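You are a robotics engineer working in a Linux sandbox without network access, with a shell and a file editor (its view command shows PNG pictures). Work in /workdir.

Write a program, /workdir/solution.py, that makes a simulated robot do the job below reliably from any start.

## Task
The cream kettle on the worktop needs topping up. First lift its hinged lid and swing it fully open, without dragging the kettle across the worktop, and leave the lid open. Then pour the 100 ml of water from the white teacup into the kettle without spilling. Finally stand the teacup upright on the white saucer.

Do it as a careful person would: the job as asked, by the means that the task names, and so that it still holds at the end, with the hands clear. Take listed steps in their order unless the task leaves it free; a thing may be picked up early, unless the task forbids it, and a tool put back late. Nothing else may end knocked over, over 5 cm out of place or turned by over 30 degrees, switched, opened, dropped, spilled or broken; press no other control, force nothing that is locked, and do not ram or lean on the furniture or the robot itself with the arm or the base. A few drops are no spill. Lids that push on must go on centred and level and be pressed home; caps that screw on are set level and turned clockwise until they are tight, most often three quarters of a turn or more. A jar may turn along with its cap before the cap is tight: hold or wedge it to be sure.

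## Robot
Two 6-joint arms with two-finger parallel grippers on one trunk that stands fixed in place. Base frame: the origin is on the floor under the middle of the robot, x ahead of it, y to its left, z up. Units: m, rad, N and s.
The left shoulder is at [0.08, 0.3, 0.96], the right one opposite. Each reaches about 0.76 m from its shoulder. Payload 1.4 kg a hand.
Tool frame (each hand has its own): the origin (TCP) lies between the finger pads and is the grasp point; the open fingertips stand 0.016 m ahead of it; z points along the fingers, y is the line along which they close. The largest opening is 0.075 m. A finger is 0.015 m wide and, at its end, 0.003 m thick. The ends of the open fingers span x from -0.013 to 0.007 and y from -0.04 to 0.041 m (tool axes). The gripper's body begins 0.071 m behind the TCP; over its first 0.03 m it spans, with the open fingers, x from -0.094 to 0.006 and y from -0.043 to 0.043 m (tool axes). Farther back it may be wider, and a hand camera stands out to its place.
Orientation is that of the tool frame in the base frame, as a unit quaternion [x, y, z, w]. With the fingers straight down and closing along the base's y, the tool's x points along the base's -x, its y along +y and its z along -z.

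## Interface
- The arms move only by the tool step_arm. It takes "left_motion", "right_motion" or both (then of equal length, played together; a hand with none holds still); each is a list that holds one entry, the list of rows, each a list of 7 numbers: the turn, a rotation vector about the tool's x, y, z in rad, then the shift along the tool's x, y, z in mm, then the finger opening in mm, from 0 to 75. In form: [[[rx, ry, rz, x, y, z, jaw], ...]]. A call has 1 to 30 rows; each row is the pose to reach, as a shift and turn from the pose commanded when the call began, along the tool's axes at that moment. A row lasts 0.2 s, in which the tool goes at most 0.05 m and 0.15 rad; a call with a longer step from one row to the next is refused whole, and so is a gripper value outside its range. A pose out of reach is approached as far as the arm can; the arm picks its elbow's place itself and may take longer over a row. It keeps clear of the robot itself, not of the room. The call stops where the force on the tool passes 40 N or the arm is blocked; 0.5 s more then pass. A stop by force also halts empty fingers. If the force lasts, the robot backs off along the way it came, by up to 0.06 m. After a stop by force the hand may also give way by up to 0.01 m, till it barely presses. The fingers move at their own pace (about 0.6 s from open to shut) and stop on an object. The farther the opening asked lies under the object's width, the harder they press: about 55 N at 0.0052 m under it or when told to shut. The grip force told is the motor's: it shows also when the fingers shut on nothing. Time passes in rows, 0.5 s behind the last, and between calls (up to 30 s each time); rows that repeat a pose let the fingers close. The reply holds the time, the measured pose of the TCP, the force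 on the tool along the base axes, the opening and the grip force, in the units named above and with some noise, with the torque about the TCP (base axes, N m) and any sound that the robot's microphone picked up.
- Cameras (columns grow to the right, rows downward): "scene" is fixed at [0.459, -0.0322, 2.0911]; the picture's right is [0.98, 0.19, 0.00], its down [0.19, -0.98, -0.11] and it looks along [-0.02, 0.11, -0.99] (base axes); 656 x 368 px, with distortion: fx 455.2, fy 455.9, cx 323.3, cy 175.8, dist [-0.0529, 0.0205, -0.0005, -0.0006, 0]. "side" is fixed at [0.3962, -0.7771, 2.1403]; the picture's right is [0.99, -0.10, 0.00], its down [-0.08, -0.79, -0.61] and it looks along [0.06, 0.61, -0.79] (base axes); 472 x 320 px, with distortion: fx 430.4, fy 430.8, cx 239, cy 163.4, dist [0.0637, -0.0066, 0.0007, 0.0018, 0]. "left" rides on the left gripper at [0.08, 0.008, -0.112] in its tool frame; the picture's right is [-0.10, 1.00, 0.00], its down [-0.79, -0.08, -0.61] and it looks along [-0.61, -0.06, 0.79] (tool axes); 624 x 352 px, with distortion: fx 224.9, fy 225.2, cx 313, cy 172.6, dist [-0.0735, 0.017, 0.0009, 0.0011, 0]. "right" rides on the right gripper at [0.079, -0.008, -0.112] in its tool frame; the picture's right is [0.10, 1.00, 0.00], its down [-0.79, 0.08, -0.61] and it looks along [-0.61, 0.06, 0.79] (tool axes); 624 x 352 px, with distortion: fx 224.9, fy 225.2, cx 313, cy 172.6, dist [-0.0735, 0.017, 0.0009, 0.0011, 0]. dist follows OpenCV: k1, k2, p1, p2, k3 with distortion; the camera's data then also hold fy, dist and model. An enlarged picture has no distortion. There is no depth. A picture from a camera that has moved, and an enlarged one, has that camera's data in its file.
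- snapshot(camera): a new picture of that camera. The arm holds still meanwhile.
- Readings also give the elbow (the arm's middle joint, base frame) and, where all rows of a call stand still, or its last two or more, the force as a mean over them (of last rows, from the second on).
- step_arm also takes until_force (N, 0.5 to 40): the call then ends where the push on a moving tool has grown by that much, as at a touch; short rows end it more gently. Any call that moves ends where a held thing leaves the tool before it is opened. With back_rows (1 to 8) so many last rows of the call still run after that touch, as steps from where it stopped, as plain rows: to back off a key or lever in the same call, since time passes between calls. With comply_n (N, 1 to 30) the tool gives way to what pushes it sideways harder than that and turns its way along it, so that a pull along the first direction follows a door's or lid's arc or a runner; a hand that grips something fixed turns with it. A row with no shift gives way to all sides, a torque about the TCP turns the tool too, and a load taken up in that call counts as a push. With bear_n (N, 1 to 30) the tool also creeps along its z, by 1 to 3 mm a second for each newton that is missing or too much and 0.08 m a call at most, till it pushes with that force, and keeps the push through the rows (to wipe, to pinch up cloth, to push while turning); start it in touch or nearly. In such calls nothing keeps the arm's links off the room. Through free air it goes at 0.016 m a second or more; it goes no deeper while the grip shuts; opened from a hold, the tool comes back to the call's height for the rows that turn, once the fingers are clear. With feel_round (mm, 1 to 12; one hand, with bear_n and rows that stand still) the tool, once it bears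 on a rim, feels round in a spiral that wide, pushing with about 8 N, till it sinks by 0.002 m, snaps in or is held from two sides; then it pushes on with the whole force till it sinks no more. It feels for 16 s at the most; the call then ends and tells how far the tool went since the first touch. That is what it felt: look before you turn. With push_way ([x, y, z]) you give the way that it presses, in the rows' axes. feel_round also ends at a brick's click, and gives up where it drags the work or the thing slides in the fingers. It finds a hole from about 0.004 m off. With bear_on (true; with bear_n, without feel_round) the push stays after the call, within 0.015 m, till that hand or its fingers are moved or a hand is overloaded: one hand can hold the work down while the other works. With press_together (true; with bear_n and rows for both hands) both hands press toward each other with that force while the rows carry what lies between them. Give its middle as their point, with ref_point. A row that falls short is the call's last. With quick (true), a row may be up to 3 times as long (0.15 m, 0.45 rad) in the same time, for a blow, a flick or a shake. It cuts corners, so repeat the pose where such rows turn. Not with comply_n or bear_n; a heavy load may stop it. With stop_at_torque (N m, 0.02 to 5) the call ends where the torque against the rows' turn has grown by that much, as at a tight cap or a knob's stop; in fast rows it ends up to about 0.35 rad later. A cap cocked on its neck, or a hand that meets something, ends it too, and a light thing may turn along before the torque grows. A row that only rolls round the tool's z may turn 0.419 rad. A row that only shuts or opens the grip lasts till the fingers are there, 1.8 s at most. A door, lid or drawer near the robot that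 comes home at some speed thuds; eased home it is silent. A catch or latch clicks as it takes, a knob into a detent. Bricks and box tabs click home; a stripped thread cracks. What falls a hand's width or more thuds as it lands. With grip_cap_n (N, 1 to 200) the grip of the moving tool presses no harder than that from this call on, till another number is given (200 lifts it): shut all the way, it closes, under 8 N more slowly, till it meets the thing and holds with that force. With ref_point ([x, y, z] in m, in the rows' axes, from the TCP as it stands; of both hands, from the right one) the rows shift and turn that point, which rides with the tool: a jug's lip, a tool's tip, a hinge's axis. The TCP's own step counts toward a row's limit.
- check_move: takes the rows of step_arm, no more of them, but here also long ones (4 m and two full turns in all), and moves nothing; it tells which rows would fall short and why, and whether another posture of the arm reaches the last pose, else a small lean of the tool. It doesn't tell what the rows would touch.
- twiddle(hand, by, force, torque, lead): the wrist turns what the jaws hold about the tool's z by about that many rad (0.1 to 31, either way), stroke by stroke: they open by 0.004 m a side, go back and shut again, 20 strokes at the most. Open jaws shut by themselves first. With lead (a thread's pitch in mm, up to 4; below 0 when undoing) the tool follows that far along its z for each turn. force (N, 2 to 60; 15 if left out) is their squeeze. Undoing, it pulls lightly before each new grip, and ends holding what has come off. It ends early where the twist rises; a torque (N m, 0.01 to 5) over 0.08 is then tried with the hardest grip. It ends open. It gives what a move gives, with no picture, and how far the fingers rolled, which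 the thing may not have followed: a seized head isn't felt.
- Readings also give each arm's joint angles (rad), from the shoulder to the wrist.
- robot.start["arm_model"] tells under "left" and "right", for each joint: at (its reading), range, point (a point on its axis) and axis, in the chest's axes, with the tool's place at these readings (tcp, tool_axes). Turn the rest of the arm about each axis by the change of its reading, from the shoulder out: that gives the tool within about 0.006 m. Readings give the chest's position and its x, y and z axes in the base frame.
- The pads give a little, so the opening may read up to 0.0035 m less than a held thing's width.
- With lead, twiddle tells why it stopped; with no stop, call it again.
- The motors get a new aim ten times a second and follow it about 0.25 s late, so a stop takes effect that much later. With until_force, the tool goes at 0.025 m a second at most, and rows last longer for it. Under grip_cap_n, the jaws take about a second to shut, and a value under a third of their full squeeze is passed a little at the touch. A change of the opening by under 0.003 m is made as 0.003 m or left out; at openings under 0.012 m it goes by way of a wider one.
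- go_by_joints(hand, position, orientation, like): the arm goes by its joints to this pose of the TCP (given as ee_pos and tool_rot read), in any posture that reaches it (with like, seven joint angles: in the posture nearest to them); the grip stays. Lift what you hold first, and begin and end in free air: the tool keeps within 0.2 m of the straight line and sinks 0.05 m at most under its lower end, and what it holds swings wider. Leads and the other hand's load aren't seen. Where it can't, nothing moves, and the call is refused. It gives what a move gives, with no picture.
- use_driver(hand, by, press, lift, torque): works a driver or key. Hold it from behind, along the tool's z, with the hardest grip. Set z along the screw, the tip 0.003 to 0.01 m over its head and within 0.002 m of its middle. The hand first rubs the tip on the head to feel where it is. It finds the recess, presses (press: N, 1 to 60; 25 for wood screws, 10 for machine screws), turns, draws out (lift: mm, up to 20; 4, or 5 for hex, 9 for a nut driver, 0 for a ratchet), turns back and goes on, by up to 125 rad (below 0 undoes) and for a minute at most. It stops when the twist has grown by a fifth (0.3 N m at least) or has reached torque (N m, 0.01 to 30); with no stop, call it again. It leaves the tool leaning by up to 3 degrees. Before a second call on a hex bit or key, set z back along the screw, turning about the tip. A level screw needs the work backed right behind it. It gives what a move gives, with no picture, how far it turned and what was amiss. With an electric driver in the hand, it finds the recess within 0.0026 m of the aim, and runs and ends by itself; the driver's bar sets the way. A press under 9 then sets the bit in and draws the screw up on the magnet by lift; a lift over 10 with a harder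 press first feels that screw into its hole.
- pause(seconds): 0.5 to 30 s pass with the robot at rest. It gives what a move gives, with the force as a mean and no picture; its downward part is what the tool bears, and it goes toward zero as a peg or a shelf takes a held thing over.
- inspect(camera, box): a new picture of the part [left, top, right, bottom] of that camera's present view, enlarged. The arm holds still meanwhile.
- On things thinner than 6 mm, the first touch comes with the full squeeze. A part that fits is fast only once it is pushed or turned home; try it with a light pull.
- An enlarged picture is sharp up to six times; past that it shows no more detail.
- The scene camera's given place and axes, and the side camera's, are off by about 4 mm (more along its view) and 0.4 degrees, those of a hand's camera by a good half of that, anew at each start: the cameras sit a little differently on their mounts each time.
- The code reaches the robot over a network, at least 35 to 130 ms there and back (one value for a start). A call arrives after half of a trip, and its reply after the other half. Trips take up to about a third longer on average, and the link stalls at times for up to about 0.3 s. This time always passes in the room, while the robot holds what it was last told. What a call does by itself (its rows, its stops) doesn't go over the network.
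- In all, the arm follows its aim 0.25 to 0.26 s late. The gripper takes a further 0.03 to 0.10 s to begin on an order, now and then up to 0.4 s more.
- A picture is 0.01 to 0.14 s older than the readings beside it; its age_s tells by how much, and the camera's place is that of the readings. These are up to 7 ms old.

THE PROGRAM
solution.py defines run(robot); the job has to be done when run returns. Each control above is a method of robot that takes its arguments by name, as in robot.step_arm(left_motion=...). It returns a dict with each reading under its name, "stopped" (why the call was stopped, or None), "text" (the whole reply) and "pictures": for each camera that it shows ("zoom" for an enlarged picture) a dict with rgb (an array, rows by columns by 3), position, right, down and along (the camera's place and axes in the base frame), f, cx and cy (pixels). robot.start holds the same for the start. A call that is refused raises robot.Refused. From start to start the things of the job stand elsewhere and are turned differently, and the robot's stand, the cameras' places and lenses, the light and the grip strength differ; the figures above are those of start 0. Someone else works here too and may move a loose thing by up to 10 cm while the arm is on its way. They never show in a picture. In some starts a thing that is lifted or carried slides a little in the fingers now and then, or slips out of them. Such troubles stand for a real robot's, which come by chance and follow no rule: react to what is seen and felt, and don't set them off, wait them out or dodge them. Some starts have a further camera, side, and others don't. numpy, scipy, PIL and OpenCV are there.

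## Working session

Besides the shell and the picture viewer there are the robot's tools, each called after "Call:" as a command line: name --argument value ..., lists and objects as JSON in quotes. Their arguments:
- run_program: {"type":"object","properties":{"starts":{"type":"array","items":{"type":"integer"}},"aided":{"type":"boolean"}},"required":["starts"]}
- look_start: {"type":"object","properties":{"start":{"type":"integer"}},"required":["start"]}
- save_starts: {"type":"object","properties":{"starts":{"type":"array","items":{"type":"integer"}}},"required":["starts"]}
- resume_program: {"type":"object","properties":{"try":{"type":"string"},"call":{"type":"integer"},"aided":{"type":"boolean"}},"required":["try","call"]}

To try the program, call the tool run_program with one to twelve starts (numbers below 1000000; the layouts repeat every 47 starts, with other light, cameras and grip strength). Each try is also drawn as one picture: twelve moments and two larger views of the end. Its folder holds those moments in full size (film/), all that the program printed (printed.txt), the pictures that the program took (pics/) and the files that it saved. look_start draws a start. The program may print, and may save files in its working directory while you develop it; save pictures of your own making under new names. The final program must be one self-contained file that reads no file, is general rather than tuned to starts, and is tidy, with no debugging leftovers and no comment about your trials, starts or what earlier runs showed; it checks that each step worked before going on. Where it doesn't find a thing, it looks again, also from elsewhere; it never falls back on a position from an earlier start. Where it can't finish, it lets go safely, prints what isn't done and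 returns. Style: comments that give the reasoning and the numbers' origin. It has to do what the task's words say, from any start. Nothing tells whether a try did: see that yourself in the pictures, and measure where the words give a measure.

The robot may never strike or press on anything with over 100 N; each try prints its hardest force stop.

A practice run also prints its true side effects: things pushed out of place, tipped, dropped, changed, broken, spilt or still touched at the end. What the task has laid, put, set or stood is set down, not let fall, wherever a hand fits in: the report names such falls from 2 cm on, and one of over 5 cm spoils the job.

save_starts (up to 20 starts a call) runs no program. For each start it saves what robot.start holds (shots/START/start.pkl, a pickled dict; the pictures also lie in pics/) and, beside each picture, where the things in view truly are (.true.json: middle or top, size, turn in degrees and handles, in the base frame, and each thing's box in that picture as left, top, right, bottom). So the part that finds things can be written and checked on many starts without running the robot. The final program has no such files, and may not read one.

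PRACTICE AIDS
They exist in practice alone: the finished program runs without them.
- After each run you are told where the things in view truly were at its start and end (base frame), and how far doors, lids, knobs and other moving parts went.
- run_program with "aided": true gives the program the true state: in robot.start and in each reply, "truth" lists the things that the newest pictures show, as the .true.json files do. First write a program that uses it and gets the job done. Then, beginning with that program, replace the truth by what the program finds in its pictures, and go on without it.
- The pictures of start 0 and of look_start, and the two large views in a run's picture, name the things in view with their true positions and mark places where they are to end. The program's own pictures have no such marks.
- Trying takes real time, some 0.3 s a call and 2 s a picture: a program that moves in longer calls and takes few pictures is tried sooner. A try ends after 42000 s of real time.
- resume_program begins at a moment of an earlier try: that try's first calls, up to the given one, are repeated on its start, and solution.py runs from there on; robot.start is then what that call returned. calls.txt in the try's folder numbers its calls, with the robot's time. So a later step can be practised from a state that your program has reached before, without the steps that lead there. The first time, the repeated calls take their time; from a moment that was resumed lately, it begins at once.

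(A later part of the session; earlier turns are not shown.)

```bash
cd /workdir && cut -c1-170 runs/035_start1/trace.txt | awk 'NR>14' | head -150
```

```text
 12    fit 7 scene cup 0.73/672 CUP err [ 1. -0. -0.] tilt 0/0
 13    fit 8 side cup 0.66/640 CUP err [-0.  2. -0.] tilt 0/0
 13    = [0.544 0.35  0.91 ] -119
 15      ! ["left joints allow a turn about the tool's z of: [2.618, -1.571]"]
 16   fit 10 left kettle 0.93/344 saucer 0.00/0 cup 0.89/184 lid 0.89/112 LID -0.0 [0.649, 0.02, 1.109] CUP err [-0.  2. -0.] tilt 0/0
 17      ! ["left joints allow a turn about the tool's z of: [1.745, -2.443]"]
 18   fit 11 left kettle 0.97/404 saucer 0.72/172 cup 0.60/308 lid 0.90/84 LID -0.0 [0.649, 0.02, 1.109] CUP err [-0.  2. -0.] tilt 0/0
 19      ! ["left joints allow a turn about the tool's z of: [2.094, -2.094]"]
 20      ! ["right joints allow a turn about the tool's z of: [1.396, -2.618]"]
 21   fit 12 right kettle 0.78/380 saucer 1.00/152 cup 0.00/0 lid 0.97/120 LID -0.0 [0.649, 0.02, 1.109] CUP err [-0.  2. -0.] tilt 0/0
 22      ! ["right joints allow a turn about the tool's z of: [2.443, -1.745]"]
 23   fit 13 right kettle 0.95/344 saucer 0.94/208 cup 0.70/108 lid 1.00/80 LID -0.0 [0.649, 0.02, 1.109] CUP err [-0.  3. -0.] tilt 0/0
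 24      ! ["right joints allow a turn about the tool's z of: [2.094, -2.094]"]
 24  open_lid
 24   lid_is_open
 25    fit 14 scene kettle 0.23/920 lid 0.00/308 LID -0.0 [0.649, 0.02, 1.109]
 26    fit 15 side kettle 0.68/984 lid 0.02/212 LID -0.0 [0.649, 0.02, 1.109]
 26    = False
 26   find kettle
 27    fit 16 scene kettle 0.71/844 lid 0.99/304 LID -0.0 [0.649, 0.02, 1.109]
 28    fit 17 side kettle 0.81/964 lid 0.63/228 LID -0.0 [0.649, 0.02, 1.109]
 28    = [0.59 0.01 0.91] 11
 28   plan ('5.9', 'left', array([292.522,  80.006,   0.35 ]), '30', ('spout', array([ 0.917, -0.38 , -0.122])), array([-0.131,  1.396,  1.396,  0.08 ,  0.   ]))
 28   steady right spout
 28    reach right kettle
 29        ! ["right joints allow a turn about the tool's z of: [2.094, -2.094]"]
 30        ! ["right joints allow a turn about the tool's z of: [1.571, -2.618]"]
 31     fit 18 right kettle 0.00/0 saucer 0.00/0 cup 0.00/0 lid 0.00/0 LID -0.0 [0.649, 0.02, 1.109] CUP err [-0.  3. -0.] tilt 0/0
 31     fit 18 right kettle 0.00/0 lid 0.00/0 LID -0.0 [0.649, 0.02, 1.109]
 32        ! ["right joints allow a turn about the tool's z of: [1.396, -2.618]"]
 33     fit 19 right kettle 0.70/240 saucer 0.00/0 cup 0.00/0 lid 0.70/240 LID -0.0 [0.649, 0.02, 1.109] CUP err [-0.  3. -0.] tilt 0/0
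 34        ! ["right joints allow a turn about the tool's z of: [1.222, -2.793]"]
 35     fit 20 right kettle 0.84/224 saucer 0.00/0 cup 0.00/0 lid 0.93/168 LID -0.0 [0.649, 0.02, 1.109] CUP err [-0.  3. -0.] tilt 0/0
 36        ! ["right joints allow a turn about the tool's z of: [1.222, -2.793]"]
 37        ! ["right joints allow a turn about the tool's z of: [1.222, -2.793]"]
 38     fit 21 right kettle 0.80/216 saucer 0.00/4 cup 0.00/0 lid 0.89/148 LID -0.0 [0.649, 0.02, 1.109] CUP err [-0.  3. -0.] tilt 0/0
 39        ! ["right joints allow a turn about the tool's z of: [1.222, -2.793]"]
 40     fit 22 right kettle 0.88/200 saucer 0.00/12 cup 0.00/0 lid 0.88/128 LID -0.0 [0.649, 0.02, 1.109] CUP err [-0.  3. -0.] tilt 0/0
 41        ! ["right joints allow a turn about the tool's z of: [1.222, -2.793]"]
 41     = [-0.4 -0.4  0.8]
 42       ! ["right joints allow a turn about the tool's z of: [1.222, -2.793]"]
 42    lean right [-0. -0. -4.] [ 0.1  0.4 -2.8]
 42    = (array([-0.065, -0.   ,  0.197]), 0.0)
 42   reach left kettle
 43       ! ["left joints allow a turn about the tool's z of: [2.094, -2.094]"]
 44       ! ["left joints allow a turn about the tool's z of: [1.92, -2.094]"]
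 45    fit 23 left kettle 0.97/460 saucer 0.00/0 cup 0.00/0 lid 0.92/156 LID -0.0 [0.649, 0.02, 1.109] CUP err [-0.  3. -0.] tilt 0/0
 46       ! ["left joints allow a turn about the tool's z of: [1.92, -2.094]"]
 47    fit 24 left kettle 0.89/400 saucer 0.00/0 cup 0.00/0 lid 0.85/156 LID -0.0 [0.649, 0.02, 1.109] CUP err [-0.  3. -0.] tilt 0/0
 48       ! ["left joints allow a turn about the tool's z of: [1.92, -2.094]"]
 49    fit 25 left kettle 0.84/352 saucer 0.00/0 cup 0.00/0 lid 0.90/196 LID -0.0 [0.649, 0.02, 1.109] CUP err [-0.  3. -0.] tilt 0/0
 50       ! ["left joints allow a turn about the tool's z of: [1.92, -2.094]"]
 51    fit 26 left kettle 0.69/428 saucer 0.00/0 cup 0.00/0 lid 0.88/204 LID -0.0 [0.649, 0.02, 1.109] CUP err [-0.  3. -0.] tilt 0/0
 52       ! ["left joints allow a turn about the tool's z of: [1.92, -2.094]"]
 53    fit 27 left kettle 0.62/468 saucer 0.00/0 cup 0.00/0 lid 0.74/200 LID -0.0 [0.649, 0.02, 1.109] CUP err [-0.  3. -0.] tilt 0/0
 54       ! ["left joints allow a turn about the tool's z of: [1.92, -2.094]"]
 55       ! ["left joints allow a turn about the tool's z of: [1.92, -2.094]"]
 56       ! ["left joints allow a turn about the tool's z of: [1.92, -2.094]"]
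 56    = [ 0.8 -1.   0.8]
 57      ! ["left joints allow a turn about the tool's z of: [1.92, -2.094]"]
 57   knob w 0.0227 angle 0.9 [-0.015  0.004  0.221] [-0.077  0.003  0.201]
 58      true [(-0.0, [0.649, 0.02, 1.109], None, None), (None, None, 0, 11.0)]
 58   unlatch left spout
 59       ! ["left joints allow a turn about the tool's z of: [1.92, -2.094]"]
 59    lean left [0. 0. 2.] [-0.2 -0.4  1.1]
 60       ! ["left joints allow a turn about the tool's z of: [1.92, -2.094]", "right joints allow a turn about the tool's z of: [1.222, -2.793]"]
 60    knob w 0.0227 angle 1.4 [-0.015  0.004  0.221] [-0.078  0.004  0.201]
 61       true [(0.0, [0.649, 0.02, 1.109], None, None), (None, None, 0, 11.0)]
 62       ! ["left joints allow a turn about the tool's z of: [1.92, -2.094]", "right joints allow a turn about the tool's z of: [1.222, -2.793]"]
 62    knob w 0.0227 angle 1.4 [-0.015  0.005  0.221] [-0.078  0.003  0.202]
 63       true [(0.0, [0.649, 0.02, 1.109], None, None), (None, None, 0, 11.0)]
 64       ! ["left joints allow a turn about the tool's z of: [1.92, -2.094]", "right joints allow a turn about the tool's z of: [1.222, -2.793]"]
 64    knob w 0.0227 angle 0.9 [-0.016  0.004  0.221] [-0.078  0.003  0.201]
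 65       true [(0.0, [0.649, 0.02, 1.109], None, None), (None, None, 0, 11.0)]
 66       ! ["left joints allow a turn about the tool's z of: [1.92, -2.094]", "right joints allow a turn about the tool's z of: [1.222, -2.793]"]
 66    knob w 0.0227 angle 1.4 [-0.015  0.004  0.221] [-0.077  0.003  0.202]
 67       true [(0.1, [0.649, 0.02, 1.109], None, None), (None, None, 0, 11.0)]
 68       ! ["left joints allow a turn about the tool's z of: [1.92, -2.094]", "right joints allow a turn about the tool's z of: [1.222, -2.793]"]
 68    knob w 0.0227 angle 1.7 [-0.015  0.005  0.222] [-0.078  0.003  0.202]
 69       true [(0.0, [0.65, 0.02, 1.109], None, None), (None, None, 0, 11.0)]
 70       ! ["left joints allow a turn about the tool's z of: [1.92, -2.094]", "right joints allow a turn about the tool's z of: [1.222, -2.793]", 'stopped in row 10 (lef
 70    RAISED Setback('the arm stopped (stopped in row 10 (left hand): the held thing left the tool; the commanded pose is now the measured one)')
 70   RAISED Setback('the arm stopped (stopped in row 10 (left hand): the held thing left the tool; the commanded pose is now the measured one)')
 70  clear_hands
 71      ! ["left joints allow a turn about the tool's z of: [1.92, -2.094]"]
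 72      ! ["left joints allow a turn about the tool's z of: [1.92, -2.094]"]
 73      ! ["right joints allow a turn about the tool's z of: [1.222, -2.793]"]
 73   lean right [0. 0. 4.] [ 3.6  0.7 17.2]
 74      ! ["right joints allow a turn about the tool's z of: [1.222, -2.793]"]
 75      ! ["left joints allow a turn about the tool's z of: [2.094, -2.094]"]
 76      ! ["right joints allow a turn about the tool's z of: [2.094, -2.094]"]
 76  open_lid
 76   lid_is_open
 77    fit 28 scene kettle 0.24/928 lid 0.01/312 LID 2.9 [0.643, 0.038, 1.109]
 78    fit 29 side kettle 0.64/1012 lid 0.02/244 LID 2.9 [0.643, 0.038, 1.109]
 78    = False
 78   find kettle
 79    fit 30 scene kettle 0.67/848 lid 0.96/308 LID 2.9 [0.643, 0.038, 1.109]
 80    fit 31 side kettle 0.78/980 lid 0.59/236 LID 2.9 [0.643, 0.038, 1.109]
 80    = [0.586 0.02  0.91 ] 20
 80   plan ('6.2', 'left', array([285.021,  87.006,   0.15 ]), '40', ('spout', array([ 0.917, -0.38 , -0.122])), array([-0.262,  1.396,  1.396,  0.08 ,  0.   ]))
 80   steady right spout
 80    reach right kettle
 81        ! ["right joints allow a turn about the tool's z of: [1.571, -2.443]"]
 82     fit 32 right kettle 0.00/0 saucer 0.00/0 cup 0.00/0 lid 0.00/0 LID 2.9 [0.643, 0.038, 1.109] CUP err [-0.  3. -0.] tilt 0/0
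 82     fit 32 right kettle 0.00/0 lid 0.00/0 LID 2.9 [0.643, 0.038, 1.109]
 83        ! ["right joints allow a turn about the tool's z of: [1.396, -2.618]"]
 84     fit 33 right kettle 0.69/272 saucer 0.00/0 cup 0.00/0 lid 0.70/268 LID 2.9 [0.643, 0.038, 1.109] CUP err [-0.  3. -0.] tilt 0/0
 85        ! ["right joints allow a turn about the tool's z of: [1.396, -2.618]"]
 86     fit 34 right kettle 0.62/220 saucer 0.00/0 cup 0.00/0 lid 0.60/160 LID 2.9 [0.643, 0.038, 1.109] CUP err [-0.  3. -0.] tilt 0/0
 87        ! ["right joints allow a turn about the tool's z of: [1.396, -2.618]"]
 88     fit 35 right kettle 0.64/220 saucer 0.00/0 cup 0.00/0 lid 0.62/148 LID 2.9 [0.643, 0.038, 1.109] CUP err [-0.  3. -0.] tilt 0/0
 89        ! ["right joints allow a turn about the tool's z of: [1.396, -2.618]"]
 90        ! ["right joints allow a turn about the tool's z of: [1.396, -2.618]"]
 91     fit 36 right kettle 0.70/216 saucer 0.00/0 cup 0.00/0 lid 0.64/144 LID 2.9 [0.643, 0.038, 1.109] CUP err [-0.  3. -0.] tilt 0/0
 92        ! ["right joints allow a turn about the tool's z of: [1.396, -2.618]"]
 93        ! ["right joints allow a turn about the tool's z of: [1.396, -2.618]"]
 94        ! ["right joints allow a turn about the tool's z of: [1.396, -2.618]"]
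 95        ! ["right joints allow a turn about the tool's z of: [1.396, -2.618]"]
 96        ! ["right joints allow a turn about the tool's z of: [1.396, -2.618]"]
 96     = [ 0.7 -0.   0.9]
 97       ! ["right joints allow a turn about the tool's z of: [1.396, -2.618]"]
 97    lean right [-0. -0. -4.] [-1.  -0.  -5.6]
 97    = (array([-0.065,  0.   ,  0.195]), 0.0)
 97   reach left kettle
 98       ! ["left joints allow a turn about the tool's z of: [2.094, -2.094]"]
 99    fit 37 left kettle 0.80/404 saucer 0.00/0 cup 0.00/0 lid 0.59/164 LID 2.9 [0.643, 0.038, 1.109] CUP err [-1.  3. -0.] tilt 0/0
100       ! ["left joints allow a turn about the tool's z of: [1.92, -1.92]"]
101    fit 38 left kettle 0.81/360 saucer 0.00/0 cup 0.00/0 lid 0.71/164 LID 2.9 [0.643, 0.038, 1.109] CUP err [-1.  3. -0.] tilt 0/0
102       ! ["left joints allow a turn about the tool's z of: [1.92, -1.92]"]
103    fit 39 left kettle 0.54/436 saucer 0.00/0 cup 0.00/0 lid 0.40/192 LID 2.9 [0.643, 0.038, 1.109] CUP err [-1.  3. -0.] tilt 0/0
104       ! ["left joints allow a turn about the tool's z of: [1.92, -1.92]"]
105       ! ["left joints allow a turn about the tool's z of: [1.92, -1.92]"]
106       ! ["left joints allow a turn about the tool's z of: [1.92, -1.92]"]
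107       ! ["left joints allow a turn about the tool's z of: [1.92, -1.92]"]
108    fit 40 left kettle 0.57/448 saucer 0.00/0 cup 0.00/0 lid 0.45/196 LID 2.9 [0.643, 0.038, 1.109] CUP err [-1.  3. -0.] tilt 0/0
109       ! ["left joints allow a turn about the tool's z of: [1.92, -1.92]"]
110    fit 41 left kettle 0.47/608 saucer 0.00/0 cup 0.00/0 lid 0.40/328 LID 2.9 [0.643, 0.038, 1.109] CUP err [-1.  3. -0.] tilt 0/0
111       ! ["left joints allow a turn about the tool's z of: [1.92, -1.92]"]
112       ! ["left joints allow a turn about the tool's z of: [1.92, -1.92]"]
112    = [ 0.6 -1.2  0.1]
113      ! ["left joints allow a turn about the tool's z of: [1.92, -1.92]"]
113   knob w 0.0226 angle 2.1 [-0.012  0.005  0.221] [-0.075  0.001  0.201]
114      true [(2.9, [0.642, 0.038, 1.109], None, None), (None, None, 0, 20.0)]
114   unlatch left spout
115       ! ["left joints allow a turn about the tool's z of: [1.92, -1.92]"]
115    lean left [0. 0. 2.] [ 0.  -0.1  0.4]
116       ! ["left joints allow a turn about the tool's z of: [1.92, -1.92]", "right joints allow a turn about the tool's z of: [1.396, -2.618]"]
116    knob w 0.0226 angle 2.7 [-0.012  0.005  0.221] [-0.075  0.002  0.2  ]
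117       true [(3.2, [0.642, 0.038, 1.109], None, None), (None, None, 0, 20.0)]
```

```bash
cd /workdir && ls && wc -l src/*.py dev/*.py && cat mk.sh && cat src/a_geometry.py
```

```text
cal.py
dev
ed.py
errm.py
lib.py
mk.sh
mont.py
ov.py
pics
runs
shape.py
shots
show.py
solution.py
src
start0
t_cup.py
t_edge.py
t_edge2.py
t_lid.py
t_lid0.py
t_pour.py
t_search.py
t_tmp.py
t_tmp2.py
tab.py
trace.txt
tri.py
   181 src/a_geometry.py
   443 src/b_sight.py
   265 src/c_room.py
   142 src/d_l_lid_plans.py
   169 src/d_m_cup_plans.py
   113 src/e_rig.py
   171 src/f_scout.py
   325 src/g_job.py
    46 dev/common.py
    17 dev/ex1.py
    18 dev/ex10.py
    12 dev/ex11.py
    16 dev/ex12.py
    17 dev/ex13.py
    18 dev/ex14.py
    44 dev/ex2.py
    41 dev/ex3.py
    20 dev/ex4.py
    34 dev/ex5.py
    37 dev/ex6.py
     8 dev/ex7.py
    16 dev/ex8.py
    18 dev/ex9.py
    59 dev/kin.py
     1 dev/spy.py
    12 dev/tail.py
    71 dev/trace.py
  2314 total
cat src/[a-y]_*.py > solution.py; for f in "$@"; do cat dev/$f.py >> solution.py; done; python -c "import solution"
"""Top up the kettle from the teacup, then stand the teacup on the saucer.

The joint readings put the hands several degrees from where they really are, so one estimate
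(class Sight) holds the places of the things together with the errors of joints and cameras, and
every picture improves it. The reach is short for this job, so each grip is chosen by trying many
against the arm's kinematics and a model of the room. Units: m, rad, N, in the base frame.
"""
from collections import namedtuple

import cv2
import numpy as np
from scipy.sparse.csgraph import dijkstra
from scipy.spatial.distance import cdist
from scipy.spatial.transform import Rotation

X, Y, Z = np.eye(3)
deg = np.radians


# ---------------------------------------------------------------------------- geometry

def unit(v):
    v = np.asarray(v, float)
    return v / np.maximum(np.linalg.norm(v, axis=-1, keepdims=True), 1e-12)


def rot(axis, angle):
    """Rotation matrices about unit axes; both arguments broadcast."""
    axis, angle = np.asarray(axis, float), np.asarray(angle, float)[..., None, None]
    k = np.cross(np.eye(3), axis[..., None, :])
    return np.eye(3) + np.sin(angle) * k + (1 - np.cos(angle)) * (k @ k)


def from_vector(v):
    return rot(unit(v), np.linalg.norm(v, axis=-1))


def to_vector(R):
    return Rotation.from_matrix(R).as_rotvec()


def frame(R=np.eye(3), p=(0.0, 0.0, 0.0)):
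    """4 x 4 poses from rotations and positions; both arguments broadcast."""
    R, p = np.asarray(R, float), np.asarray(p, float)
    T = np.zeros(np.broadcast_shapes(R.shape[:-2], p.shape[:-1]) + (4, 4))
    T[..., :3, :3], T[..., :3, 3], T[..., 3, 3] = R, p, 1.0
    return T


def shift(v):
    return frame(p=v)


def inverse(T):
    R = np.swapaxes(T[..., :3, :3], -1, -2)
    return frame(R, -(R @ T[..., :3, 3:])[..., 0])


def carry(T, points):
    """Points (n, 3) taken through poses (..., 4, 4)."""
    return points @ np.swapaxes(T[..., :3, :3], -1, -2) + T[..., None, :3, 3]


def small_pose(six):
    return frame(from_vector(six[3:]), six[:3])


def heading(angle):
    angle = np.asarray(angle, float)
    return np.stack([np.cos(angle), np.sin(angle), np.zeros_like(angle)], -1)


def aim(azimuth, tilt, roll):
    """Tool axes whose fingers lean by tilt from straight down toward azimuth."""
    return rot(Z, azimuth) @ rot(Y, np.pi - np.asarray(tilt)) @ rot(Z, roll)


def grid(*axes):
    return [a.ravel() for a in np.meshgrid(*axes, indexing="ij")]


# ---------------------------------------------------------------------------- the arms
# Lengths, the forearm's bend and the joint ranges are those of robot.start["arm_model"], without
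# its third joint, which doesn't move. The right arm is the left one mirrored.

SIDE = {"left": 1.0, "right": -1.0}
ARM_FOOT = np.array([0.06, 0.3, 0.96])
SHOULDER_OUT, UPPER_ARM, FOREARM, WRIST_LINK, FOREARM_BEND = 0.02, 0.264, 0.2522, 0.0741, 0.2402
WRIST_TO_TCP = np.array([0.044, 0.0, 0.1663])
JOINT_LOW = np.array([-2.583, -1.536, 0.035, -1.536, 0.035, -2.059])
JOINT_HIGH = np.array([3.019, 2.059, 3.054, 1.536, 3.107, 2.059])
LEAST_ELBOW = 0.25      # a straighter elbow gains under 4 mm of reach and tracks badly
JAW_OPEN, PINCH = 0.075, 0.008      # the latter about what the jaws stand at with the cup


def forward(hand, q):
    """Tool pose, the points shoulder / elbow / first and second wrist joint, and the latter's axis."""
    q, s = np.asarray(q, float), SIDE[hand]
    swing = rot(Z, -s * q[..., 0])
    out = swing[..., 0]

    def link(length, pitch):
        return length * (np.sin(pitch)[..., None] * out + np.cos(pitch)[..., None] * Z)

    pitch = q[..., 1] + q[..., 2] + q[..., 3]
    shoulder = ARM_FOOT * [1, s, 1] + SHOULDER_OUT * out
    elbow = shoulder + link(UPPER_ARM, q[..., 1])
    wrist1 = elbow + link(FOREARM, q[..., 1] + q[..., 2] - FOREARM_BEND)
    wrist2 = wrist1 + link(WRIST_LINK, pitch)
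    R = swing @ rot(Y, pitch) @ rot(X, -s * (q[..., 4] - np.pi / 2)) @ rot(Z, -s * q[..., 5])
    return (frame(R, wrist2 + R @ WRIST_TO_TCP), np.stack([shoulder, elbow, wrist1, wrist2], -2),
            link(1.0, pitch - np.pi / 2))


def solve(hand, T):
    """Joint angles for tool poses (elbow up), and how far (rad) they keep from the arm's limits."""
    s, R = SIDE[hand], T[..., :3, :3]
    wrist = T[..., :3, 3] - R @ WRIST_TO_TCP - ARM_FOOT * [1, s, 1]
    azimuth = np.arctan2(wrist[..., 1], wrist[..., 0])
    M = rot(Z, -azimuth) @ R
    pitch = (np.arctan2(M[..., 0, 2], M[..., 2, 2]) + 0.8) % (2 * np.pi) - 0.8
    out = np.hypot(wrist[..., 0], wrist[..., 1]) - SHOULDER_OUT - WRIST_LINK * np.sin(pitch)
    up = wrist[..., 2] - WRIST_LINK * np.cos(pitch)
    cosine = (out ** 2 + up ** 2 - UPPER_ARM ** 2 - FOREARM ** 2) / (2 * UPPER_ARM * FOREARM)
    bend = np.arccos(np.clip(cosine, -1, 1))
    lift = np.arctan2(out, up) - np.arctan2(FOREARM * np.sin(bend), UPPER_ARM + FOREARM * np.cos(bend))
    elbow = bend + FOREARM_BEND
    q = np.stack([-s * azimuth, lift, elbow, pitch - lift - elbow,
                  np.pi / 2 + s * np.arcsin(np.clip(M[..., 1, 2], -1, 1)),
                  -s * np.arctan2(M[..., 1, 0], M[..., 1, 1])], -1)
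    room = np.minimum(q - JOINT_LOW, JOINT_HIGH - q).min(-1)
    return q, np.minimum(room, bend - LEAST_ELBOW - np.maximum(cosine - 1, 0))


# ---------------------------------------------------------------------------- the things
# Sizes were measured in enlarged pictures, to about 1 mm. Each thing's own frame stands on its
# axis at its foot, with x toward its handle.

WORKTOP = 0.91
KETTLE_FOOT_R, KETTLE_FOOT, KETTLE_TOP_R, KETTLE_TOP = 0.078, 0.0134, 0.059, 0.196
KETTLE_HANDLE = np.array([[0.063, 0, 0.177], [0.096, 0, 0.180], [0.113, 0, 0.173], [0.121, 0, 0.159],
                          [0.127, 0, 0.072], [0.1235, 0, 0.0575], [0.112, 0, 0.046], [0.081, 0, 0.036]])
KETTLE_HANDLE_R = 0.0113
SPOUT_TIP = np.array([-0.082, 0.0, 0.197])
SWITCH_YAW = deg(-60)
SWITCH = 0.1125 * heading(SWITCH_YAW) + 0.021 * Z
HINGE = np.array([0.058, 0.0, 0.199])
LID_R, LID_FRONT = 0.059, -0.042        # the lid is round, but cut straight at the spout
LID_PROFILE = [(0.058, 0.1955), (LID_R, 0.1994), (0.052, 0.2024), (0.04, 0.2045), (0.022, 0.2063), (0.0, 0.207)]
LID_OPEN = deg(82)
KNOB, KNOB_R, KNOB_HALF = np.array([-0.015, 0.0, 0.221]), 0.0117, 0.0043
CUP_R, CUP_TOP, CUP_WALL = 0.0427, 0.062, 0.003
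CUP_PROFILE = [(0.022, 0.0), (0.0277, 0.010), (0.0344, 0.019), (0.0392, 0.029), (0.0412, 0.043), (CUP_R, CUP_TOP)]
CUP_HANDLE = np.array([[0.044, 0, 0.053], [0.055, 0, 0.055], [0.064, 0, 0.046], [0.063, 0, 0.034],
                       [0.054, 0, 0.026], [0.035, 0, 0.018]])
CUP_HANDLE_R, CUP_HANDLE_HALF_WIDTH = 0.0035, 0.0056
SAUCER_R, SAUCER_TOP, WELL_R, WELL_FLOOR = 0.0747, 0.0185, 0.032, 0.009


def standing(x, y, yaw=0.0):
    return frame(rot(Z, yaw), [x, y, WORKTOP])


def lid_swing(angle):
    """Pose of the lid in the kettle's frame (identity when shut)."""
    return shift(HINGE) @ frame(rot(Y, angle)) @ shift(-HINGE)


def turned(profile, n=48, centre=(0.0, 0.0, 0.0)):
    """Points of a solid of revolution with these (radius, height) pairs."""
    ring = heading(np.arange(n) * 2 * np.pi / n)
    return np.concatenate([r * ring + z * Z for r, z in profile]) + centre


def rod(a, b, radii):
    ball = turned([(np.cos(e), np.sin(e)) for e in deg([-90, -60, -30, 0, 30, 60, 90])], 12) * radii
    return np.concatenate([a + ball, b + ball])


def block(xs, ys, zs):
    return np.stack(grid(xs, ys, zs), -1)
```

```bash
cd /workdir && cat src/g_job.py
```

```text
# ---------------------------------------------------------------------------- the job

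PULLS = (5.0, 7.0, 9.5, 12.0, 15.0, 19.0, 24.0)    # on the knob, each about a quarter more than the last
CUP_WEIGHT = 1.8        # between empty and full, by how far the arm sags


class Job(Scout):

    def __init__(self, robot):
        super().__init__(robot)
        self.grip = self.taken_from = None      # how and where the held cup was picked up
        self.fit_to_pour = self.poured = False
        self.pours = (None, None)               # a pose of the kettle, and each grip's cost of pouring there

    # ---- the lid

    def lid_is_open(self):
        """Whether enlarged pictures show the lid standing at its stop; the estimate follows the answer."""
        self.sight.reset("lid", deg(2), LID_OPEN)
        self.sight.loosen("kettle", six(0.003, 0, 0, 0.04))
        found = np.array([self.sight.fit(picture, ["kettle"])[2]["lid"] for picture in self.close_ups("kettle")])
        is_open = len(found) > 0 and found[:, 0] @ found[:, 1] > SUPPORT["lid"] * max(found[:, 1].sum(), LEAST_OUTLINE)
        self.sight.reset("lid", deg(1.5), LID_OPEN if is_open else deg(1.5))
        return is_open

    def steady(self, hand, kind, jaw, pose, start):
        """Take hold of the kettle's handle, or bear on its spout."""
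        if kind == "handle":
            self.reach(hand, "kettle", start, pose, jaw)
            self.set_jaw(hand, 0.0)
            if abs(self.width(hand) - 2 * KETTLE_HANDLE_R) > 0.007:
                raise Setback("the fingers missed the kettle's handle")
        else:
            self.reach(hand, "kettle", start, raised(pose, 0.004), jaw)
            self.way_out[hand] = self.way_out[hand][:2] + (4.0 * Z,)
            self.lean(hand, -4.0 * Z)
            if (self.tool(hand) @ np.r_[FINGERTIP, 1])[2] < WORKTOP + SPOUT_TOP[2] - 0.01:
                raise Setback("the fingers slid off the spout")

    def check_knob(self, hand):
        if abs(self.width(hand) - 2 * KNOB_R) > 0.007:
            raise Setback("the knob isn't in the fingers")

    def unlatch(self, hand, hold):
        """Pull ever harder, and press with the other hand meanwhile, until the knob stays up. The soft
        arm stores the pull like a spring, so each is brief and taken back before the lid can fly far."""
        kettle, height = self.sight.pose("kettle"), self.tool(hand)[2, 3]
        self.lean(hand, 2.0 * Z)
        for force in PULLS:
            # Leaning toward the spout takes off some of the tipping that a hand at the handle can't.
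            forward_share = 0.0 if hold == "spout" else 0.15
            leads = {hand: self.lead(hand, (force - 2.0) * (Z - forward_share * kettle[:3, 0]))}
            if hold == "spout":
                leads[other(hand)] = self.lead(other(hand), -0.6 * force * Z)
            elif hold == "handle":
                leads[other(hand)] = self.lead(other(hand), -0.8 * force * Z, kettle[:3, 3])
            count = int(max(np.abs(lead).sum() for lead in leads.values()) / 0.14) + 1
            ramp = np.linspace(0, 1, count + 1)[1:]
            shapes = {hand: np.r_[0, ramp, 1, 1 - ramp, 0], other(hand): np.r_[ramp, 1, 1, 1, 1 - ramp]}
            self.send({h: (forward(h, self.joints(h) + shapes[h][:, None] * lead)[0], forward(h, self.joints(h))[0])
                       for h, lead in leads.items()})
            self.check_knob(hand)
            # Pads and links give under 3 mm while the catch holds.
            if self.tool(hand)[2, 3] - height > 0.005:
                return self.lean(hand, -2.0 * Z)
        raise Setback("the lid's catch didn't give")

    def swing(self, hand, poses, start, end, measured):
        """Take the lid from the angle start to end with the tool poses that poses(angle) gives in the
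        kettle's frame. The arm trails by a few degrees, so it goes on until measured() is there."""
        kettle, before = self.sight.pose("kettle"), -np.inf
        for aim_at in end + deg([3, 6, 9, 12]):
            path = self.readings(hand, kettle @ np.array([poses(a) for a in np.linspace(start, aim_at, 16)]))
            self.follow(hand, path[1:], 0.03, 0.35, start=path[0])
            start, angle = aim_at, measured()
            if angle > end or angle < before + deg(1):
                break
            before = angle
        self.sight.reset("lid", deg(2), min(angle, LID_OPEN))

    def knob_angle(self, hand):
        knob = (inverse(self.sight.pose("kettle")) @ self.tool(hand) @ np.r_[KNOB_IN_HAND, 1])[:3]
        return np.diff([np.arctan2(p[2], -p[0]) for p in (KNOB - HINGE, knob - HINGE)])[0]

    def push_lid(self, hand, push):
        """Take the lid over from the other hand and push it on to its stop."""
        start = self.sight.lid - deg(4)
        self.reach(hand, "kettle", backed(under_lid(push, start), STAND_OFF), under_lid(push, start), 0.0)
        self.park(other(hand))
        angles = np.linspace(start, LID_OPEN + deg(12), 60)
        places = (self.sight.pose("kettle") @ np.array([under_lid(push, a) for a in angles]))[:, :3, 3]
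        self.swing(hand, lambda a: under_lid(push, a), start, LID_OPEN,
                   lambda: angles[np.linalg.norm(places - self.tool(hand)[:3, 3], axis=1).argmin()])
        self.way_out[hand] = (0.0, 0.01 * Z - 0.045 * self.sight.pose("kettle")[:3, 0], None)

    def open_lid(self):
        if self.lid_is_open():
            return
        self.find("kettle")
        plan = plan_lid(self.sight, self.edge) or plan_lid(self.sight, self.edge, steadied=False)
        if not plan:
            raise Setback("no arm can swing the lid where the kettle stands")
        hand, grip = plan["hand"], plan["grip"]
        if plan["hold"]:
            self.steady(other(hand), *plan["hold"])
        shut = self.sight.lid
        pose = on_knob(grip, shut)
        self.reach(hand, "kettle", raised(backed(pose, STAND_OFF), 0.008), pose, KNOB_JAW)
        self.set_jaw(hand, 0.0)
        self.check_knob(hand)
        self.unlatch(hand, plan["hold"] and plan["hold"][0])
        self.swing(hand, lambda a: on_knob(grip, a), shut, plan["reach"], lambda: self.knob_angle(hand))
        self.check_knob(hand)
        lid = self.sight.pose("kettle") @ lid_swing(self.sight.lid)
        self.way_out[hand] = (KNOB_JAW, 0.008 * lid[:3, 2] - STAND_OFF * self.tool(hand)[:3, 2], None)
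        if plan["push"] is not None:
            self.leave(other(hand))
            self.push_lid(other(hand), plan["push"])
        self.clear_hands()
        if not self.lid_is_open():
            raise Setback("the lid didn't stay open")

    # ---- handling the cup

    def holds_cup(self):
        hand = self.sight.holder
        return hand is not None and self.width(hand) > self.grip.width[0]

    def cup(self):
        return self.sight.frames({hand: self.joints(hand) for hand in SIDE})["cup"]

    def watch_held(self, target=None, needed=False):
        """Measure how the cup sits in the fingers, where it may slide, and where the target is."""
        hand = self.sight.holder
        if not self.holds_cup():
            raise Setback("the cup slipped out of the fingers")
        # The load bends the wrist by up to 2 degrees more than its readings tell.
        self.sight.loosen((hand, "play"), deg([0.1, 0.2, 0.3, 0.8, 0.3, 0.3]))
        picture = self.snapshot(hand)
        for slide in (1, 3, 6):
            self.sight.loosen("cup", slide * six(0.001, 0.001, 0.02, 0.02))
            if self.accept(picture, "cup") is not False:
                break
        else:
            raise Setback("the cup isn't seen in the fingers")
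        if target:
            self.sight.loosen(target, six(0.0015, 0, 0, 0.02))
            verdict = self.accept(picture, target, self.sight.base)
            if verdict is False or (verdict is None and needed and not self.confirm(target)):
                raise Setback("the %s isn't where it was" % target)

    def take_cup(self, plan):
        if not plan.picks:
            raise Setback("no arm can take the cup where it stands")
        _, hand, kind, place, self.fit_to_pour = plan.picks[0]
        self.grip, turn = CUP_GRIPS[kind], frame(rot(Z, TURNS[place]))
        self.reach(hand, "cup", turn @ self.grip.start, turn @ self.grip.tool, self.grip.jaw)
        self.taken_from = self.sight.pose("cup")
        self.set_jaw(hand, 0.0)
        if not self.grip.width[0] < self.width(hand) < self.grip.width[1]:
            raise Setback("the fingers missed the cup")
        self.sight.put("cup", inverse(self.tool(hand)) @ self.taken_from, six(0.002, 0.002, 0.03, 0.05), hand)
        self.lean(hand, CUP_WEIGHT * Z)
        for height in (0.02, LIFT):
            self.settle(hand, raised(self.taken_from, height) @ inverse(self.sight.pose("cup")), within=0.005, tries=2)
            self.watch_held()
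        self.way_out[hand] = None

    def put_cup(self, plan):
        """Stand the held cup at the plan's best place."""
        hand = self.sight.holder
        stands = plan.set_downs(hand, self.grip, self.sight.pose("cup"), self.cup())
        if not len(stands):
            raise Setback("the %s arm has nowhere to put the cup" % hand)
        on_saucer = np.allclose(stands[0][:3, 3], well(self.sight), atol=0.005)
        target = "saucer" if on_saucer else None

        def tool_at(height):
            stand = frame(stands[0][:3, :3], well(self.sight)) if on_saucer else stands[0]
            return raised(stand, height) @ inverse(self.sight.pose("cup"))

        self.travel(hand, lambda: tool_at(LIFT), lambda needed: self.watch_held(target, needed))
        self.settle(hand, tool_at(0.018), within=0.003)
        self.watch_held(target)
        self.settle(hand, tool_at(0.005), within=0.002)
        self.lower_and_release(hand, tool_at(0.0)[2, 3])

    def lower_and_release(self, hand, height):
        """Hand the weight over in small steps until the cup sinks no more. The force reading is too
        rough to feel it; in free air a step sinks the hand by 3 mm or more."""
        for _ in range(10):
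            before = self.tool(hand)[2, 3]
            self.lean(hand, -0.6 * Z)
            now = self.tool(hand)[2, 3]
            if before - now < 0.0012 and now < height + 0.006:
                break
        cup = self.cup()
        away = self.tool(hand)[:3, :3] @ (inverse(self.grip.tool) @ self.grip.start)[:3, 3]
        self.way_out[hand] = (self.grip.jaw, away + 0.005 * Z, None)
        foot = np.r_[cup[:2, 3], WORKTOP + WELL_FLOOR * (np.linalg.norm((cup[:3, 3] - well(self.sight))[:2]) < WELL_R)]
        self.sight.put("cup", frame(rot(Z, np.arctan2(cup[1, 0], cup[0, 0])), foot), six(0.004, 0, 0, 0.06))
        self.park(hand)

    # ---- pouring and serving

    def pour_costs(self):
        kettle = self.sight.pose("kettle")
        if self.pours[0] is None or np.dot(gap(kettle, self.pours[0]), [1, 0.1]) > 0.012:
            costs = {}
            for hand in SIDE:
                room = Room(self.sight, hand, self.edge, PARK[other(hand)])
                room.poses.pop("cup", None)
                costs.update({(hand, k): plan_pour(room, inverse(grip.tool))[0] for k, grip in enumerate(POURING_GRIPS)})
            self.pours = (kettle, costs)
        return self.pours[1]

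    def plan_pour(self, hand):
        ways = plan_pour(self.room(hand), self.sight.pose("cup"))[1]
        if ways is None:
            self.fit_to_pour = False
            raise Setback("the arm can't pour with the cup held like this")
        return ways

    def tip_cup(self):
        hand = self.sight.holder
        ways = self.plan_pour(hand)

        def tool_at(way):
            return pouring(self.sight.pose("kettle"), way) @ inverse(self.sight.pose("cup"))

        self.travel(hand, lambda: tool_at(ways[0]), lambda needed: self.watch_held("kettle", needed))
        self.watch_held("kettle", True)
        self.settle(hand, tool_at(ways[0]), within=0.004)
        path = self.readings(hand, tool_at(np.concatenate([np.linspace(a, b, 6)[1:] for a, b in zip(ways, ways[1:])])))
        upright = self.joints(hand)
        # In one brisk sweep: a thin, slow stream clings to the cup and runs off its foot.
        self.follow(hand, path, speed=0.15, spin=0.6)
        self.watch_held()
        self.settle(hand, tool_at(ways[-1]), within=0.01, tries=2)
        self.note(self.robot.pause(seconds=2.0))
        self.poured = self.cup()[2, 2] < np.cos(deg(86))
        self.follow(hand, np.r_[path[-2::-1], [upright]], speed=0.1, spin=0.5)
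        if not self.poured:
            raise Setback("the cup didn't tip far enough")

    def pour(self):
        for _ in range(5):
            if self.poured:
                return
            self.find("kettle")
            if not self.sight.holder:
                self.find("saucer")
                self.find("cup", full=True)
            plan = CupPlan(self.sight, self.edge, self.taken_from if self.sight.holder else self.cup(), self.pour_costs())
            if not self.sight.holder:
                self.take_cup(plan)
            if self.fit_to_pour:
                self.tip_cup()
            else:
                self.put_cup(plan)
        raise Setback("the cup didn't get into a grip to pour from")

    def serve(self):
        for _ in range(5):
            self.find("saucer")
            if not self.sight.holder:
                self.find("cup")
                # The saucer's well leaves the cup's foot 10 mm of play.
                if np.linalg.norm((self.cup()[:3, 3] - well(self.sight))[:2]) < 0.012:
                    return
            plan = CupPlan(self.sight, self.edge, self.taken_from if self.sight.holder else self.cup())
            if not self.sight.holder:
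                self.take_cup(plan)
            self.put_cup(plan)
        raise Setback("the cup didn't get onto the saucer")

    # ---- after a setback

    def clear_hands(self):
        """Free and park each hand that doesn't hold the cup."""
        hand = self.sight.holder
        if hand and not self.holds_cup():
            cup = self.cup()
            self.sight.put("cup", standing(*cup[:2, 3], np.arctan2(cup[1, 0], cup[0, 0])), six(0.01, 0, 0, 0.2))
            self.way_out[hand] = self.way_out[hand] or (self.grip.jaw, 0.02 * Z, None)
        # The hand on the knob goes first, while the other still steadies the kettle.
        free = sorted((hand for hand in SIDE if hand != self.sight.holder), key=lambda h: -self.tool(h)[2, 3])
        for hand in free:
            self.leave(hand)
        for hand in free if self.edge else ():
            self.park(hand)

    def give_up(self):
        if self.holds_cup():
            self.put_cup(CupPlan(self.sight, self.edge, self.taken_from))
        self.clear_hands()


def attempt(robot, action):
    """Whether an action went through."""
    try:
        action()
        return True
    except (Setback, robot.Refused) as trouble:
        print("Setback:", trouble)
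        return False


def run(robot):
    job = Job(robot)
    steps = [("finding the things", job.survey), ("opening the lid", job.open_lid),
             ("pouring the water", job.pour), ("standing the cup on the saucer", job.serve),
             ("leaving the lid open", job.open_lid)]
    for index, (_, step) in enumerate(steps):
        for _ in range(6):
            if attempt(robot, step):
                break
            attempt(robot, job.clear_hands)
        else:
            any(attempt(robot, job.give_up) for _ in range(3))
            print("Not done:", ", ".join(name for name, _ in steps[index:]))
            return
    print("Done: the lid is open, the water is in the kettle and the cup stands on the saucer.")
```

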